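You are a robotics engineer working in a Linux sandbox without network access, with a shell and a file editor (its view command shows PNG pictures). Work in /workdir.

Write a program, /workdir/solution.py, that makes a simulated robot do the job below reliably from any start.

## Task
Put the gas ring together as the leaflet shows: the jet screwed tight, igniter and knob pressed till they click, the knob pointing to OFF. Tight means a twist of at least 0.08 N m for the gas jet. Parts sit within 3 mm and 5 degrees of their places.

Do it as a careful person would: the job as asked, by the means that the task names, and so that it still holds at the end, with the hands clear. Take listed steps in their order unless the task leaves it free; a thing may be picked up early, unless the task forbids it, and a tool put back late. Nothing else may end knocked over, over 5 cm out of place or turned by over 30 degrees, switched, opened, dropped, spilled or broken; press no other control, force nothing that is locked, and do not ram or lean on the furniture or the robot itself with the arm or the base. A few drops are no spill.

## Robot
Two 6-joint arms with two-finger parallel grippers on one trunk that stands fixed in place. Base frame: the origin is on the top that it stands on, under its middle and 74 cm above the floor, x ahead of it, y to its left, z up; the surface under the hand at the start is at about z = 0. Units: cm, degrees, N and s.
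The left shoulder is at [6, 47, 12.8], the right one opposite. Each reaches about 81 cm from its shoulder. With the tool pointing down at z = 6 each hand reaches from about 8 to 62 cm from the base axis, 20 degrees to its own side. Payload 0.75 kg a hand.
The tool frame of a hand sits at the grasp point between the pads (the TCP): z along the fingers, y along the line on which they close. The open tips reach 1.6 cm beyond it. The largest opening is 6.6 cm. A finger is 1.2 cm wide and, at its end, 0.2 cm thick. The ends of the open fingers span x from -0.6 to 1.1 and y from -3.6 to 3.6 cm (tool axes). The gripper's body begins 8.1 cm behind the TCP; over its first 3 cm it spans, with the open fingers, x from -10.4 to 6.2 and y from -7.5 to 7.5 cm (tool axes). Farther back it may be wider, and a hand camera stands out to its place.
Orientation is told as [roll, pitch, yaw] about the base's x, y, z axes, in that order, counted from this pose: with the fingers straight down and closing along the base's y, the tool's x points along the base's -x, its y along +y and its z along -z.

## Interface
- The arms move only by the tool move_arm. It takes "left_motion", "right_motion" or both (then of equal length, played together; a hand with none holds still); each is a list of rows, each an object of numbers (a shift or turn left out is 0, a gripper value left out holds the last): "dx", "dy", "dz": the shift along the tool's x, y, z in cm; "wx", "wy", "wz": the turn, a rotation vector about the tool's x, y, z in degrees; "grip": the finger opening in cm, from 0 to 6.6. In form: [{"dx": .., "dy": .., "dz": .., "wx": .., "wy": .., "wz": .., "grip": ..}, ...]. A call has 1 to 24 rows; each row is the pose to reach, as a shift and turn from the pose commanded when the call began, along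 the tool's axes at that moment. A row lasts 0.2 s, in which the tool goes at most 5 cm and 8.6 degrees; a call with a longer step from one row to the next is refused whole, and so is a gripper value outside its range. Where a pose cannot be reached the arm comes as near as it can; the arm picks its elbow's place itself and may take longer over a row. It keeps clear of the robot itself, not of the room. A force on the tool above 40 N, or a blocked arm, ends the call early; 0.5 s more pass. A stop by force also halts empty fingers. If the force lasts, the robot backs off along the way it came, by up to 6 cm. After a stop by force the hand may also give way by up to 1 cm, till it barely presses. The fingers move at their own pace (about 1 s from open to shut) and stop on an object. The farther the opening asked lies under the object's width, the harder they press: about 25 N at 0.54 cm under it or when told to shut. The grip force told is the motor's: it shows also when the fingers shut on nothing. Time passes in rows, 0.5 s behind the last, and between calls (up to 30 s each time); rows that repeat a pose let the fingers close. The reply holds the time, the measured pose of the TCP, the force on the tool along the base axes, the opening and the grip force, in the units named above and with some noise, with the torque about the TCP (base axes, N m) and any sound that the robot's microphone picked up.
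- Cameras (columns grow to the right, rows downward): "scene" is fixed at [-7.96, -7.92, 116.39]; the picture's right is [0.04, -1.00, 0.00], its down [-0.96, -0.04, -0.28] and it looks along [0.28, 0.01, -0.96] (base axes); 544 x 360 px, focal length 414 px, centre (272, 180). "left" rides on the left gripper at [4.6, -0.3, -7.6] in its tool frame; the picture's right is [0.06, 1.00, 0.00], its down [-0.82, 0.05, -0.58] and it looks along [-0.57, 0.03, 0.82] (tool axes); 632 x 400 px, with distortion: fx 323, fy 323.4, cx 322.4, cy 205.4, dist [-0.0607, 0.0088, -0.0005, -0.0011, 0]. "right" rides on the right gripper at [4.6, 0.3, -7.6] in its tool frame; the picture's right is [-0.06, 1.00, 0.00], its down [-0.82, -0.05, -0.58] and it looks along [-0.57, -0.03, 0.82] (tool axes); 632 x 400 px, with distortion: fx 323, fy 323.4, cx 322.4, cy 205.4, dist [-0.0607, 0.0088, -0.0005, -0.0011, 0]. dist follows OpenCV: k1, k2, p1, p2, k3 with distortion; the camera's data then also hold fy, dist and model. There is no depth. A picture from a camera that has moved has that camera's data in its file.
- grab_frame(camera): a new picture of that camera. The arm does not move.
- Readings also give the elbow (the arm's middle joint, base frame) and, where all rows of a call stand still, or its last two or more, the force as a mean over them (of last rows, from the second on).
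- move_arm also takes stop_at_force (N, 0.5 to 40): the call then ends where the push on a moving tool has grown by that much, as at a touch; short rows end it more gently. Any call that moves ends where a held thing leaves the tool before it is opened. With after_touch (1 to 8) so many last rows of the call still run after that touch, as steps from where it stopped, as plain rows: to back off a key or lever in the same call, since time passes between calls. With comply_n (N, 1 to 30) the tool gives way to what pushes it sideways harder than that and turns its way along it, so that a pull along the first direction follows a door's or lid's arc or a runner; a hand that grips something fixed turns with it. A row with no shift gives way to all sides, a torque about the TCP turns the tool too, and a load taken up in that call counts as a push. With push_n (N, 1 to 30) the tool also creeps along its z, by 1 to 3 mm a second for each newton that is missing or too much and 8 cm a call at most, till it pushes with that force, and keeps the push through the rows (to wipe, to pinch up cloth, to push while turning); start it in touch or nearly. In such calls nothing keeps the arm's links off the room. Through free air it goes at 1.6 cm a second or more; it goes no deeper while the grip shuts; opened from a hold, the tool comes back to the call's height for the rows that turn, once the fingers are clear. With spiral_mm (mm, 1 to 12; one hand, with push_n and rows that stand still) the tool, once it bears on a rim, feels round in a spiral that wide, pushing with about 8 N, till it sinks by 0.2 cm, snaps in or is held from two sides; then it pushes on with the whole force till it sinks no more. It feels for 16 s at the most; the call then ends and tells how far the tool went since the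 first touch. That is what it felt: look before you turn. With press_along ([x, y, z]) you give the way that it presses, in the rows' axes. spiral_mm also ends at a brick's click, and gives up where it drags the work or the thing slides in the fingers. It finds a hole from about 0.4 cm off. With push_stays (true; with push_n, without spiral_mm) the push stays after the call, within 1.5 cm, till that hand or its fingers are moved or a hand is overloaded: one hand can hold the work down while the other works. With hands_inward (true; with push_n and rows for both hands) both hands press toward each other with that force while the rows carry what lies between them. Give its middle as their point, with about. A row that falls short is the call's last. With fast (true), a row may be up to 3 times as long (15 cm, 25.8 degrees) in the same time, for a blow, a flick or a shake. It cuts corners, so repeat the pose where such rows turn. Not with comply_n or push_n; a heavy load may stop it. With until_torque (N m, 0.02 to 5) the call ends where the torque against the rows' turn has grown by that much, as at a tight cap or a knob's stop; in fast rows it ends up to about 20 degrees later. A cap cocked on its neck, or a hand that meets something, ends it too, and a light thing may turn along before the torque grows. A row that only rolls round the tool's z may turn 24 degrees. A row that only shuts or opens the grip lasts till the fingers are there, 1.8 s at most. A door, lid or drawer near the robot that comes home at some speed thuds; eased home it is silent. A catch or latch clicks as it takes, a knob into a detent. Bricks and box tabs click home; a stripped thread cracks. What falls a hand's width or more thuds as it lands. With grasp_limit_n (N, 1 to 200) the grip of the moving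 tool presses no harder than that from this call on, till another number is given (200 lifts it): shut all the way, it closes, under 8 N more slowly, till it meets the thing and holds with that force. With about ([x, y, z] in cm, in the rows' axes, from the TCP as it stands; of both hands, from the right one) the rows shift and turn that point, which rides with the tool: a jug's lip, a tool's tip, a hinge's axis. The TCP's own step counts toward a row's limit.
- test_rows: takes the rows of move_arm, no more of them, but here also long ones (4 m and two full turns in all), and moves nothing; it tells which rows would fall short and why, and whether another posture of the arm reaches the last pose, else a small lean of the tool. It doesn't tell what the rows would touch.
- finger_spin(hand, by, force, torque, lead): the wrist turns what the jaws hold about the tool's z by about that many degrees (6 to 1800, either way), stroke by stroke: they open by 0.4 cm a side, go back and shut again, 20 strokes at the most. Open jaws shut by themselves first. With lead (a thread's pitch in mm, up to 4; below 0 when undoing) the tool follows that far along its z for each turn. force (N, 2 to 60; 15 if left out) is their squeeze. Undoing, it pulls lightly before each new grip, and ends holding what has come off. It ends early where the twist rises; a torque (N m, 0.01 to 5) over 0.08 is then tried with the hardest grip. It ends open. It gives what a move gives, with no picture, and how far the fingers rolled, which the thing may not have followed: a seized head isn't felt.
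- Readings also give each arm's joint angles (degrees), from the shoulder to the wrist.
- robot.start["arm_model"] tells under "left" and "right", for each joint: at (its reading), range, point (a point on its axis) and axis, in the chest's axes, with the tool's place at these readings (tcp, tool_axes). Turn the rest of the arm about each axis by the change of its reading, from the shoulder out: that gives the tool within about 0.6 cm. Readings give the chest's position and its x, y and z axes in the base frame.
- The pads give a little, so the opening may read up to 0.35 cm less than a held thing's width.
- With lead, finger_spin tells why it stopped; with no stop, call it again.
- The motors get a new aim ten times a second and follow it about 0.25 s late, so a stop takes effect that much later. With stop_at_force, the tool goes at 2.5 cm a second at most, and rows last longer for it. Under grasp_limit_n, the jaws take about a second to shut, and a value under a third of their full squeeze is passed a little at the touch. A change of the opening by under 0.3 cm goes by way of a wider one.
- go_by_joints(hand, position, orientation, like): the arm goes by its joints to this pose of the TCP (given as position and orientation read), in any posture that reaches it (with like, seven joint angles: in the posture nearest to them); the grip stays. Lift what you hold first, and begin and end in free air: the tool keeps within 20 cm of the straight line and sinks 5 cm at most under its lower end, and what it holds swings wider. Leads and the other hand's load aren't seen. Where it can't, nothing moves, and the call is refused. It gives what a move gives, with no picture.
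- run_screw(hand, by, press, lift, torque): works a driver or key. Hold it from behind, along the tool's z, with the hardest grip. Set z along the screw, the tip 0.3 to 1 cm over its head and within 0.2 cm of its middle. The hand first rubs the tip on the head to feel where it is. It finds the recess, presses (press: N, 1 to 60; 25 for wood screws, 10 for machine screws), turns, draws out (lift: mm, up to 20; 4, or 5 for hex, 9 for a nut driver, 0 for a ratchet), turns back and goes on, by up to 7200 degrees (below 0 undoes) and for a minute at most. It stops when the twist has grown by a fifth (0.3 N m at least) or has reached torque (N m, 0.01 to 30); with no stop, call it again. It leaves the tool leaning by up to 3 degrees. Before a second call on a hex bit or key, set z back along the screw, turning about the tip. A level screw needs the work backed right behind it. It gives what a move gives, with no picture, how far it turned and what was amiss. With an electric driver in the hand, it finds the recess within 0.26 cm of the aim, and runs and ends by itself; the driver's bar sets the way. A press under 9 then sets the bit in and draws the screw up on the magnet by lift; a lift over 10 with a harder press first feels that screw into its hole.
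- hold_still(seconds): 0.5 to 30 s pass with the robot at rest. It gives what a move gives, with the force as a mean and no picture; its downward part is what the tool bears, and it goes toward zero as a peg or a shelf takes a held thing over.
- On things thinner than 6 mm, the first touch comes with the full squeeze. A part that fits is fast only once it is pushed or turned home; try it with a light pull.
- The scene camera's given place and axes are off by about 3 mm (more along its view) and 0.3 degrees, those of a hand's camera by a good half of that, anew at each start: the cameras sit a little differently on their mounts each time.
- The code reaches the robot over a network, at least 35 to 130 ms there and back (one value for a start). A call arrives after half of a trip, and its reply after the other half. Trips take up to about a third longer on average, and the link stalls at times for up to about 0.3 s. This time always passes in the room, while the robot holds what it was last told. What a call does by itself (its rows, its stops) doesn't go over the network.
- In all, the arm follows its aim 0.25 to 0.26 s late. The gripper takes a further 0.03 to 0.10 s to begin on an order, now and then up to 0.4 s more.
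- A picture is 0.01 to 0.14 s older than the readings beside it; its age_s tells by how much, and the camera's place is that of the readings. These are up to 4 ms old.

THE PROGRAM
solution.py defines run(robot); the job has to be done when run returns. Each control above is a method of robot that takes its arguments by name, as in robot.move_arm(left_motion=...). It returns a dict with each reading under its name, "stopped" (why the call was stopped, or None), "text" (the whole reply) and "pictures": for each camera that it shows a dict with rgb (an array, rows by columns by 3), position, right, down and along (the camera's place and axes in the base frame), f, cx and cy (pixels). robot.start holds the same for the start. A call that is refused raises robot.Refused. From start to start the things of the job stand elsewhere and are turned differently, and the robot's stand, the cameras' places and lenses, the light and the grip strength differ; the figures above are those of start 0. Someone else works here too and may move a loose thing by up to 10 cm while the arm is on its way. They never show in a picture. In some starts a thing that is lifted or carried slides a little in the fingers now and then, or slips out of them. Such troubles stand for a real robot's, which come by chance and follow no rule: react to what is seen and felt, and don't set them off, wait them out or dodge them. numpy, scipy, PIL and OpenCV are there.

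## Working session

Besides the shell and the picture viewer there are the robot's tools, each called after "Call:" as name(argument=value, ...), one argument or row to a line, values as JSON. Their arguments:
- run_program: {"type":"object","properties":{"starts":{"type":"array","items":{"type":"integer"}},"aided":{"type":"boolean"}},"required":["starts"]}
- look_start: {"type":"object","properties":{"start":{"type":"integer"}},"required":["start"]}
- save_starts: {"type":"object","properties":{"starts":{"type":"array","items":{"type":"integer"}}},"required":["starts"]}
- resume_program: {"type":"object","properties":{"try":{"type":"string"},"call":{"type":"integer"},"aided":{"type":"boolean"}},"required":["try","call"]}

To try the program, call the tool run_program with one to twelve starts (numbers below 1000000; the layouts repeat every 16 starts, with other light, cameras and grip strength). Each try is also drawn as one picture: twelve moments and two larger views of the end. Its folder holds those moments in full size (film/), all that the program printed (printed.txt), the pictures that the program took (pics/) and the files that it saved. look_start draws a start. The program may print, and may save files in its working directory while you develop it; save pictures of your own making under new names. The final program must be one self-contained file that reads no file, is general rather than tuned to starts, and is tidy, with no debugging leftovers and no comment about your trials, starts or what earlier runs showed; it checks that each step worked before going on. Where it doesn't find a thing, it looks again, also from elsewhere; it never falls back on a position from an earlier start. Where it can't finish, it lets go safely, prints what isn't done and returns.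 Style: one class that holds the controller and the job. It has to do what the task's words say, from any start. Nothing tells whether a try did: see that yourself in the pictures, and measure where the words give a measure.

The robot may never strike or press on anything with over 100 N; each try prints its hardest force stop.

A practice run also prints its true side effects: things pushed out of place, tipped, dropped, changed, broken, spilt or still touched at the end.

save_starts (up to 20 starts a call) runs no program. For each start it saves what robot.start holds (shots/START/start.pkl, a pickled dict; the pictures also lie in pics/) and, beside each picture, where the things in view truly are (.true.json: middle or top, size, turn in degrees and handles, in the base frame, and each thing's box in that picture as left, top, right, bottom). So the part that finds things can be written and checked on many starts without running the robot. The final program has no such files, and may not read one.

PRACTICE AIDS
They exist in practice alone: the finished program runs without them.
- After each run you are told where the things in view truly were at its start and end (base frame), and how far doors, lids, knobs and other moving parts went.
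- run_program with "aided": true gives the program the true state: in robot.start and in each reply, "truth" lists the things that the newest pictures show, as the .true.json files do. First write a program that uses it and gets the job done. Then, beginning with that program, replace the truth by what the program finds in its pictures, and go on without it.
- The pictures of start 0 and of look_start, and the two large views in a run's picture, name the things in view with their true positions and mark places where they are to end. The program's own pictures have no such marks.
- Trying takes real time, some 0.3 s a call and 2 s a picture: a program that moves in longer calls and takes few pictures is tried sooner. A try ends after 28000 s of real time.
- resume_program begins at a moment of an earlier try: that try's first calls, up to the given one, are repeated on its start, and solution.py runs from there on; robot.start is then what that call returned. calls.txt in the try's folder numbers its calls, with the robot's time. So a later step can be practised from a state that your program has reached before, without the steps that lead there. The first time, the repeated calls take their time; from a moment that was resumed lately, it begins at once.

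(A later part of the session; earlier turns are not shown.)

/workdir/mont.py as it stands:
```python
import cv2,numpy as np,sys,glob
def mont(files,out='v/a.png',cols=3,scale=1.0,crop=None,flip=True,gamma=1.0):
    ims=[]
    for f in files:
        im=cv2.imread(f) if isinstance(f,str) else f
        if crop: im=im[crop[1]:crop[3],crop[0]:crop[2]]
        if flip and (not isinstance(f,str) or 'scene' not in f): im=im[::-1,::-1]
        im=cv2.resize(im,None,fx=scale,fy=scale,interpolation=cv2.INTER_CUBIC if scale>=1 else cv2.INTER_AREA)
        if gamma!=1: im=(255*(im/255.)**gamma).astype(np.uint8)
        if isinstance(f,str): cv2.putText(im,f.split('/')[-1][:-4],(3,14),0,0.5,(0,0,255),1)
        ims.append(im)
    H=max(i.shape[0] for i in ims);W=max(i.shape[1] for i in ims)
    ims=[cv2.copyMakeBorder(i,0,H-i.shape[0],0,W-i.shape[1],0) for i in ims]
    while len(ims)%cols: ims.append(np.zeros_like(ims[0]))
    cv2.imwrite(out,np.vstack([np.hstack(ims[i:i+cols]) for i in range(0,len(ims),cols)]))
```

```bash
cd /workdir; cut -c1-150 runs/028*/log.txt
```

```text
start q6 24.9 lag -0.16 pad [0.27 -0.19 1.08] #116 F[2.00 -3.30 -0.10] w3.40 Tq -0.04 0.35] y-16.0 t0 [35.00 4.00]
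shut q6 143.9 lag -0.47 pad [0.03 -0.21 1.23] #118 F[-2.50 2.30 0.40] w1.59 Tq -0.01 0.45] y-14.0 t0 [35.00 4.00]
  turned True q6 -143.5 lag 0.40 pad [0.24 -0.07 1.11] #119 F[-1.20 3.50 0.20] w1.58 Tq 0.02 0.25] y60.0 t0 [35.00 4.00]
open q6 -143.7 lag 0.20 pad [0.29 -0.04 1.12] #120 F[0.90 -0.60 0.30] w2.59 Tq -0.02 0.25] y60.0 t0 [35.00 4.00]
shut q6 143.8 lag -0.36 pad [-0.00 -0.23 1.19] #122 F[-1.80 2.10 -0.40] w1.58 Tq -0.01 0.25] y65.0 t0 [35.00 4.00]
  turned True q6 -143.9 lag 0.31 pad [0.25 -0.08 1.09] #123 F[-1.70 1.50 -1.40] w1.59 Tq 0.02 0.15] y138.0 t0 [35.00 4.00]
open q6 -144.2 lag 0.01 pad [0.30 -0.04 1.10] #124 F[-0.70 0.90 -0.60] w2.54 Tq 0.03 0.15] y138.0 t0 [35.00 4.00]
shut q6 143.8 lag -0.42 pad [0.03 -0.22 1.12] #126 F[-1.20 0.40 -0.40] w1.56 Tq 0.03 0.15] y142.0 t0 [35.00 4.00]
  turned True q6 -143.5 lag 0.54 pad [0.23 -0.04 1.05] #127 F[0.10 1.60 -1.90] w1.56 Tq -0.01 0.05] y216.0 t0 [35.00 4.00]
open q6 -143.8 lag 0.25 pad [0.30 -0.01 1.05] #128 F[0.60 0.40 -1.00] w2.57 Tq 0.05 0.05] y216.0 t0 [35.00 4.00]
shut q6 143.5 lag -0.60 pad [0.03 -0.16 1.10] #130 F[-0.40 0.80 -0.40] w1.56 Tq 0.0 0.05] y216.0 t0 [35.00 4.00]
    #131 t=264.6 ['stopped in row 22 (left hand): the torque grew by the amount asked; the commanded pose is now the measured one']
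  turned False q6 -92.3 lag 0.00 pad [0.19 0.13 1.02] #131 F[-0.30 1.40 0.30] w1.56 Tq -0.15 0.05] y-23.0 t0 [35.00 4.00]
open q6 -91.5 lag 0.80 pad [0.19 0.13 1.02] #132 F[1.10 0.00 1.00] w2.58 Tq -0.03 0.05] y-23.0 t0 [35.00 4.00]
shut q6 -64.4 lag -0.04 pad [0.08 0.14 1.05] #136 F[-0.10 1.00 0.00] w1.56 Tq 0.04 0.05] y-23.0 t0 [35.00 4.00]
    slow q6 -64.6 lag 1.26 pad [0.08 0.14 1.05] #137 F[0.40 -1.20 0.90] w1.56 Tq 0.13 0.05] y-23.0 t0 [35.00 4.00]
    slow q6 -66.1 lag 1.26 pad [0.10 0.15 1.04] #138 F[-1.80 2.30 0.10] w1.59 Tq 0.11 0.05] y-24.0 t0 [35.00 4.00]
    slow q6 -67.5 lag 1.36 pad [0.10 0.15 1.05] #139 F[-2.40 2.60 -0.20] w1.59 Tq 0.16 0.05] y-25.0 t0 [35.00 4.00]
    slow q6 -69.0 lag 1.36 pad [0.11 0.15 1.04] #140 F[-1.50 1.00 -0.50] w1.59 Tq 0.14 0.05] y-26.0 t0 [35.00 4.00]
    slow q6 -70.8 lag 1.07 pad [0.11 0.14 1.05] #141 F[-0.40 0.90 -0.40] w1.59 Tq 0.16 0.05] y-27.0 t0 [35.00 4.00]
    slow q6 -72.4 lag 0.97 pad [0.12 0.14 1.04] #142 F[-0.90 3.60 -0.60] w1.59 Tq 0.16 0.05] y-29.0 t0 [35.00 4.00]
    slow q6 -73.9 lag 0.97 pad [0.12 0.14 1.04] #143 F[-2.00 2.10 0.20] w1.59 Tq 0.16 0.05] y-30.0 t0 [35.00 4.00]
    slow q6 -75.2 lag 1.17 pad [0.13 0.15 1.05] #144 F[-2.00 3.00 0.80] w1.59 Tq 0.16 0.05] y-30.0 t0 [35.00 4.00]
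    slow q6 -76.2 lag 1.67 pad [0.14 0.16 1.04] #145 F[0.10 -1.00 0.40] w1.59 Tq 0.18 0.05] y-30.0 t0 [35.00 4.00]
    slow q6 -78.1 lag 1.37 pad [0.16 0.18 1.06] #146 F[-1.00 2.20 0.30] w1.59 Tq 0.2 0.05] y-30.0 t0 [35.00 4.00]
open q6 -79.4 lag 0.08 pad [0.24 0.05 1.05] #147 F[-1.00 0.70 -0.40] w2.55 Tq -0.03 0.05] y-30.0 t0 [35.00 4.00]
shut q6 143.8 lag -0.21 pad [0.04 0.09 1.07] #149 F[-2.20 2.60 -0.10] w1.57 Tq 0.02 0.05] y-30.0 t0 [35.00 4.00]
    #150 t=283.4 ['stopped in row 2 (left hand): the torque grew by the amount asked; the commanded pose is now the measured one']
  turned False q6 142.9 lag 0.00 pad [0.04 0.06 1.07] #150 F[0.50 -0.20 -0.50] w1.58 Tq -0.07 0.05] y-29.0 t0 [35.00 4.00]
open q6 143.3 lag 0.40 pad [0.04 0.07 1.07] #151 F[1.10 -0.40 0.30] w2.58 Tq -0.02 0.05] y-29.0 t0 [35.00 4.00]
shut q6 170.6 lag 0.16 pad [-0.01 0.07 1.14] #155 F[-2.30 1.40 0.50] w1.62 Tq 0.02 0.05] y-29.0 t0 [35.00 4.00]
    slow q6 170.1 lag 1.16 pad [-0.01 0.07 1.13] #156 F[-1.50 1.50 -0.50] w1.62 Tq 0.13 0.05] y-30.0 t0 [35.00 4.00]
    slow q6 168.7 lag 1.26 pad [-0.01 0.07 1.14] #157 F[-0.50 1.30 0.10] w1.62 Tq 0.19 0.05] y-30.0 t0 [35.00 4.00]
    slow q6 167.0 lag 1.16 pad [-0.01 0.07 1.14] #158 F[-1.20 1.20 -0.30] w1.62 Tq 0.17 0.05] y-30.0 t0 [35.00 4.00]
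    slow q6 165.3 lag 0.96 pad [-0.01 0.07 1.14] #159 F[-1.10 0.20 0.00] w1.62 Tq 0.16 0.05] y-30.0 t0 [35.00 4.00]
    slow q6 163.7 lag 0.85 pad [0.00 0.07 1.14] #160 F[-0.80 -0.40 1.50] w1.62 Tq 0.14 0.05] y-30.0 t0 [35.00 4.00]
    slow q6 162.4 lag 1.05 pad [0.00 0.07 1.14] #161 F[-0.30 1.10 0.20] w1.61 Tq 0.12 0.05] y-30.0 t0 [35.00 4.00]
    slow q6 160.6 lag 0.75 pad [0.00 0.08 1.14] #162 F[-1.10 1.10 -0.30] w1.61 Tq 0.08 0.05] y-30.0 t0 [35.00 4.00]
    slow q6 159.1 lag 0.75 pad [0.00 0.08 1.15] #163 F[-0.90 1.80 0.60] w1.61 Tq 0.06 0.05] y-30.0 t0 [35.00 4.00]
    slow q6 157.6 lag 0.75 pad [0.01 0.08 1.15] #164 F[-0.80 1.20 0.00] w1.61 Tq 0.09 0.05] y-30.0 t0 [35.00 4.00]
    slow q6 156.1 lag 0.74 pad [0.01 0.08 1.15] #165 F[0.20 0.00 0.20] w1.57 Tq 0.1 0.05] y-30.0 t0 [35.00 4.00]
open q6 155.5 lag 0.14 pad [-0.01 0.10 1.16] #166 F[-1.20 2.40 -0.90] w2.55 Tq 0.02 0.05] y-30.0 t0 [35.00 4.00]
shut q6 143.8 lag -0.04 pad [0.02 0.06 1.17] #168 F[-1.70 1.60 0.20] w1.56 Tq -0.01 0.05] y-30.0 t0 [35.00 4.00]
    #169 t=300.1 ['stopped in row 2 (left hand): the torque grew by the amount asked; the commanded pose is now the measured one']
  turned False q6 143.0 lag 0.00 pad [0.02 0.04 1.17] #169 F[0.50 0.40 -0.20] w1.56 Tq -0.05 0.05] y-30.0 t0 [35.00 4.00]
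open q6 143.4 lag 0.40 pad [0.02 0.04 1.17] #170 F[1.50 -1.30 0.30] w2.55 Tq 0.0 0.05] y-30.0 t0 [35.00 4.00]
shut q6 170.6 lag 0.06 pad [0.00 0.06 1.27] #174 F[-1.80 1.30 0.20] w1.58 Tq 0.02 0.05] y-30.0 t0 [35.00 4.00]
    slow q6 170.2 lag 1.16 pad [0.00 0.06 1.27] #175 F[-2.00 2.00 0.90] w1.58 Tq 0.14 0.05] y-30.0 t0 [35.00 4.00]
    slow q6 168.7 lag 1.16 pad [0.00 0.06 1.27] #176 F[-0.10 0.40 -0.80] w1.58 Tq 0.15 0.05] y-30.0 t0 [35.00 4.00]
    slow q6 167.2 lag 1.16 pad [0.00 0.05 1.27] #177 F[-1.10 0.40 0.00] w1.58 Tq 0.14 0.05] y-30.0 t0 [35.00 4.00]
    slow q6 165.7 lag 1.15 pad [0.00 0.05 1.27] #178 F[-0.60 0.60 0.20] w1.58 Tq 0.16 0.05] y-30.0 t0 [35.00 4.00]
    slow q6 164.0 lag 1.05 pad [0.00 0.05 1.27] #179 F[-0.30 0.40 -0.70] w1.58 Tq 0.12 0.05] y-30.0 t0 [35.00 4.00]
    slow q6 162.3 lag 0.85 pad [0.01 0.05 1.27] #180 F[0.10 0.30 0.00] w1.58 Tq 0.11 0.05] y-30.0 t0 [35.00 4.00]
    slow q6 161.0 lag 1.05 pad [0.01 0.05 1.27] #181 F[-1.00 0.60 -0.60] w1.57 Tq 0.12 0.05] y-30.0 t0 [35.00 4.00]
    slow q6 159.0 lag 0.55 pad [0.01 0.04 1.28] #182 F[0.00 0.90 0.60] w1.57 Tq 0.14 0.05] y-30.0 t0 [35.00 4.00]
    slow q6 157.5 lag 0.54 pad [0.01 0.04 1.28] #183 F[-1.00 0.60 -0.70] w1.57 Tq 0.09 0.05] y-30.0 t0 [35.00 4.00]
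    slow q6 156.0 lag 0.55 pad [0.01 0.04 1.28] #184 F[-1.50 1.10 -0.30] w1.56 Tq 0.08 0.05] y-30.0 t0 [35.00 4.00]
open q6 155.6 lag 0.15 pad [0.01 0.04 1.28] #185 F[-1.30 1.70 0.10] w2.55 Tq -0.02 0.05] y-30.0 t0 [35.00 4.00]
```

```bash
cd /workdir; ls; wc -l src/*.py; cat exp.py dev.py ed.py
```

```text
B.pkl
R.pkl
__pycache__
ba0.pkl
ba0.py
baseP.pkl
basefits2.pkl
bound.pkl
dev.py
ds.py
e_sink.py
ed.py
exp.py
exp2.py
layouts.pkl
lib0.py
lib1.py
mont.py
mount.pkl
pics
runs
rv.py
shapefit.py
shots
solution.py
src
src_bak1
start0
t1.py
t10.py
t11.py
t12.py
t13.py
t14.py
t15.py
t16.py
t17.py
t18.py
t19.py
t2.py
t20.py
t21.py
t22.py
t23.py
t24.py
t25.py
t26.py
t27.py
t28.py
t29.py
t3.py
t30.py
t31.py
t32.py
t33.py
t34.py
t35.py
t36.py
t37.py
t38.py
t39.py
t4.py
t40.py
t41.py
t42.py
t43.py
t44.py
t45.py
t46.py
t5.py
t6.py
t7.py
t8.py
t9.py
v
   274 src/a_geom.py
    64 src/b_kin.py
   162 src/c_models.py
   115 src/d_vision.py
   100 src/d_world.py
   157 src/d_xfind.py
   263 src/e_ctrl.py
   202 src/f_plan.py
   107 src/g_see.py
   260 src/g_survey.py
   256 src/h_job.py
     4 src/z_run.py
  1964 total
import sys; sys.path.insert(0,'/workdir')
from dev import *
import copy,traceback
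def f2(v): return '['+' '.join('%.2f'%x for x in np.ravel(v))+']'
class X(GasRingFitter):
    KEEP='offsets mount command command_known pushed lenses busy base wall boards places load fitted clicked missed ncall truth'.split()
    def __init__(s,robot):
        s.f=open('log.txt','w'); s.views=[]; s.truth={}; s.tag=''; s.ncall=0; s.t0=time.time(); s.upd(robot.start); super().__init__(robot)
    LIMIT=1700; TROUBLES=7; ntrouble=0
    def guard(s):
        if time.time()-s.t0>s.LIMIT or s.ntrouble>s.TROUBLES or os.path.exists('/workdir/STOP'): raise SystemError('dev guard')
    def log(s,*a): print(*a,file=s.f,flush=True)
    def upd(s,r):
        for t in r.get('truth') or []: s.truth[t['name']+('L' if t['name']=='blue board' and t['centre'][1]>5 else '')]=t
    def note(s,r):
        s.ncall+=1; s.upd(r); s.guard()
        ex=[l[:230] for l in r['text'].split('\n') if not l.startswith(('left_','right_','right j','left j','chest','time','stops so','hardest','truth'))]
        if ex: s.log('    #%d t=%.1f'%(s.ncall,r['time_s']),ex)
        return super().note(r)
    def grab(s,camera):
        s.ncall+=1; r=s.robot.grab_frame(camera=camera); s.upd(r); s.inview=[t['name'] for t in r.get('truth') or []]; return make_view(r['pictures'][camera])
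    def look(s,h):
        v=super().look(h); v.tag=s.tag; v.call=s.ncall; v.truth=copy.deepcopy(s.truth); v.inview=s.inview
        v.state=pickle.dumps(dict(base=s.base,places=s.places,fitted=s.fitted,boards=s.boards,load={k:l and (l.name,l.in_tool,l.hold.pad,l.hold.width) for k,l in s.load.items()}))
        s.views.append(pack(v)); s.last=v; return v
    def save(s):
        for v in s.views: v['tool']=forward(v['hand'],v['angles']+s.offsets[v['hand']]); v['T']=v['tool']@s.mount[v['hand']]
        pickle.dump(dict(views=s.views,base=s.base,truth=s.truth,offsets=s.offsets,mount=s.mount),open('data.pkl','wb'))
    def true_base(s):
        c=s.truth['gas ring base']; return on_table((c['centre'][0],c['centre'][1],c['yaw']+90))@pose((1.7,0,0))
    def check(s,label):
        pickle.dump({k:getattr(s,k) for k in s.KEEP},open(f'state_{s.ncall}.pkl','wb')); s.log('CHECKPOINT',s.ncall,label,'t=%.0f real=%.0f'%(s.reply['time_s'],time.time()-s.t0))
    def restore(s,path):
        vars(s).update(pickle.load(open('/workdir/runs/'+path,'rb'))); s.upd(s.robot.start)
    def err(s,k,T):
        t=s.truth.get(k)
        if not t or T is None: return ''
        return 'err%s T%.0f/%s'%(f2(apply(T,PARTS[k].middle)-t['centre']),tilt_of(T),t['tilt'])+('' if PARTS[k].round else ' y%.0f'%wrap(heading(T[:2,0])-t['yaw']-90,90 if k==SUPPORT else 360))
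    def rel(s,k):
        if k not in s.truth or 'gas ring base' not in s.truth: return ''
        t=s.truth[k]; c=s.truth['gas ring base']
        return 'TRUE %s y%s t%s'%(f2(apply(inverse(s.true_base()),t['centre'])-PARTS[k].middle-PARTS[k].seat),t['yaw']-c['yaw'],t['tilt'])
    def off(s,k,T=None):
        o=inverse(s.seat(k))@(s.places[k] if T is None else T); return 'SEEN %s y%.1f t%.1f'%(f2(apply(o,PARTS[k].middle)-PARTS[k].middle),heading(o[:2,0]),tilt_of(o))
    def st(s,h): return '#%d F%s w%.2f'%(s.ncall,f2(s.force(h)),s.width(h))
    # wrappers
    def attempt(s,step,*a):
        s.trouble0=s.trouble; s.trouble=None; r=super().attempt(step,*a)
        if s.trouble: s.ntrouble+=1; s.log('!! TROUBLE in',step.__name__,'#%d'%s.ncall,s.trouble[:200])
        s.trouble=s.trouble or s.trouble0; return r
    def calibrate(s):
        s.tag='calib'; super().calibrate()
        if s.truth: s.log('calib',f2(difference(s.base,s.true_base())))
    def survey(s):
        s.tag='survey'; super().survey(); s.log('survey: wall-base %.1f boards %d'%(s.wall-s.base[1,3],len(s.boards)),'missing',[k for k in PARTS if k not in s.places])
        for k,T in s.places.items(): s.log('   ',k,f2(T[:3,3]),s.err(k,T))
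    def assemble(s,k):
        s.check(k); return super().assemble(k)
    def locate(s,k):
        s.tag='locate '+k; super().locate(k); s.log('located',k,'#%d'%s.ncall,f2(s.places[k][:3,3]),s.err(k,s.places[k]))
    def examine(s,k,g,views):
        T=super().examine(k,g,views)
        if T is None: s.log('  examine failed',k,'#%d'%s.ncall,len(views),f2(g[:3,3]),s.err(k,g))
        return T
    def search(s,k,*a):
        n=s.ncall; T=super().search(k,*a); s.log('  search',k,'#%d-%d'%(n,s.ncall),T is not None and f2(T[:3,3]),s.err(k,T)); return T
    def refine(s,k,*a,**kw):
        s.fit=super().refine(k,*a,**kw); return s.fit
    def approach(s,k,plan,*a):
        s.tag='approach '+k; s.log('approach',k,plan.hand,'tilt',plan.tilt,'cost %.1f'%plan.cost,'pad',plan.hold.pad[[0,2]],'goal',f2(plan.goal[:3,3]),'T%.0f'%tilt_of(plan.goal),'real=%.0f'%(time.time()-s.t0))
        try: super().approach(k,plan,*a)
        finally: s.log('  down q%.2f'%s.fit.quality,s.err(k,s.places[k]),'miss',f2(difference(s.tool(plan.hand),s.places[k]@plan.tool)),s.st(plan.hand))
    def measure_load(s,h,v):
        l=s.load[h]; old=l.in_tool; s.tag='held '+l.name
        try: return super().measure_load(h,v)
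        finally: s.log('  load q%.2f s%.2f'%(s.fit.quality,s.fit.share),f2(difference(l.in_tool@pose(PARTS[l.name].middle),old@pose(PARTS[l.name].middle))),s.err(l.name,v.tool@l.in_tool),s.st(h))
    def measure_base(s,v):
        old=s.base; T=super().measure_base(v); s.log('     base',T is not None and f2(difference(T,old))); return T
    def see_both(s,h):
        seen=super().see_both(h); l=s.load[h]; s.log('     ',s.off(l.name,s.base@inverse(seen)@s.tool(h)@l.in_tool),s.rel(l.name)); return seen
    def line_up(s,h,ob):
        g=super().line_up(h,ob); l=s.load[h]; s.log('  lined up',f2(difference(s.tool(h)@l.in_tool,g@l.in_tool)),s.st(h)); return g
    def lower(s,h,g):
        r=super().lower(h,g); l=s.load[h]; s.log('  lowered %.2f'%r,f2(difference(s.tool(h)@l.in_tool,g@l.in_tool)),s.st(h),s.rel(l.name)); return r
    def feel_for_seat(s,h,f):
        T=s.tool(h); super().feel_for_seat(h,f); s.log('  SPIRAL',f2(difference(s.tool(h),T)),s.st(h),s.rel(s.load[h].name))
    def press_home(s,h,ob):
        r=super().press_home(h,ob); s.log('  press_home',r,s.st(h)); return r
    def inspect(s,k,views):
        try: super().inspect(k,views)
        finally: s.log('INSPECT',k,'#%d q%.2f'%(s.ncall,s.fit.quality),s.off(k),s.rel(k),s.in_place(k))
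def dev_run(robot,state=None,upto=None):
    s=X(robot)
    try:
        if state:
            s.restore(state); s.get_ready=lambda: True
            asm=s.assemble; s.assemble=lambda k: k in s.fitted or asm(k)
        if upto:
            asm2=s.assemble; s.assemble=lambda k: list(PARTS).index(k)<=list(PARTS).index(upto) and asm2(k)
        s.run()
    except Exception: s.log(traceback.format_exc()); print(traceback.format_exc()[-600:])
    finally:
        s.log('END t=%.0f real=%.0f calls %d'%(s.reply['time_s'],time.time()-s.t0,s.ncall),s.fitted); s.save()
import sys,json,glob,pickle,os,time
_src=''.join(open(_f).read() for _f in sorted(glob.glob('/workdir/src/[a-y]_*.py')))
open('/tmp/_all_%d.py'%os.getuid(),'w').write(_src)
exec(compile(_src,'/tmp/_all_%d.py'%os.getuid(),'exec'))
from mont import mont
np.set_printoptions(precision=2,suppress=True,linewidth=200)
def load(path):
    j=json.load(open(path+'.json')); j['rgb']=cv2.imread(path+'.png')[...,::-1]; return make_view(j)
def TT(p,o=(0,0,0)): return pose(p,tool_axes(o))
def overlay(view,items,scale=2,crop=None,gamma=.8,spacing=4,pad=.62):
    im=(255*(view.rgb[...,::-1]/255)**gamma).astype(np.uint8); alluv=[]; cols=[]
    for solids,T in items:
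        C=inverse(view.T)@T
        e=visible_edges(solids,view,C,spacing)
        alluv.append(to_pixels(view,apply(C,e.points))); cols+=[(0,0,255) if a!=b else (0,255,0) for a,b in zip(e.behind,e.ahead)]
    uv=np.vstack(alluv) if alluv else np.zeros((0,2)); size=(int(im.shape[1]*scale),int(im.shape[0]*scale)); M=np.array([[scale,0,(scale-1)/2],[0,scale,(scale-1)/2]],float)
    if crop:
        size=(crop,crop)
        c,w=((uv.min(0)+uv.max(0))/2,max((uv.max(0)-uv.min(0)).max()*pad,16)) if len(uv) else (np.array(im.shape[1::-1])/2,300)
        k=crop/2/w; M=np.array([[k,0,crop/2-c[0]*k],[0,k,crop/2-c[1]*k]])
    im=cv2.warpAffine(im,M,size,flags=cv2.INTER_CUBIC)
    for p,c in zip(uv@M[:,:2].T+M[:,2],cols): cv2.circle(im,tuple((p*16).astype(int)),14,c,-1,cv2.LINE_AA,4)
    return im
def pack(v):
    d=dict(vars(v)); d['rgb']=cv2.imencode('.png',v.rgb.astype(np.uint8))[1]; d['free']=cv2.imencode('.png',(v.free*255).astype(np.uint8))[1]; d['slopes']={}; return d
def unpack(d):
    d=dict(d); d['rgb']=cv2.imdecode(d['rgb'],1).astype(np.float32); d['free']=cv2.imdecode(d['free'],0).astype(np.float32)/255; d['slopes']={}; return Record(**d)
def sub(path,old,new,count=1):
    path='/workdir/src/'+path; s=open(path).read(); assert old in s,(path,old); open(path,'w').write(s.replace(old,new,count))
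def between(path,a,b,new):
    path='/workdir/src/'+path; s=open(path).read(); i=s.index(a); j=s.index(b,i) if b else len(s); open(path,'w').write(s[:i]+new+s[j:])
```

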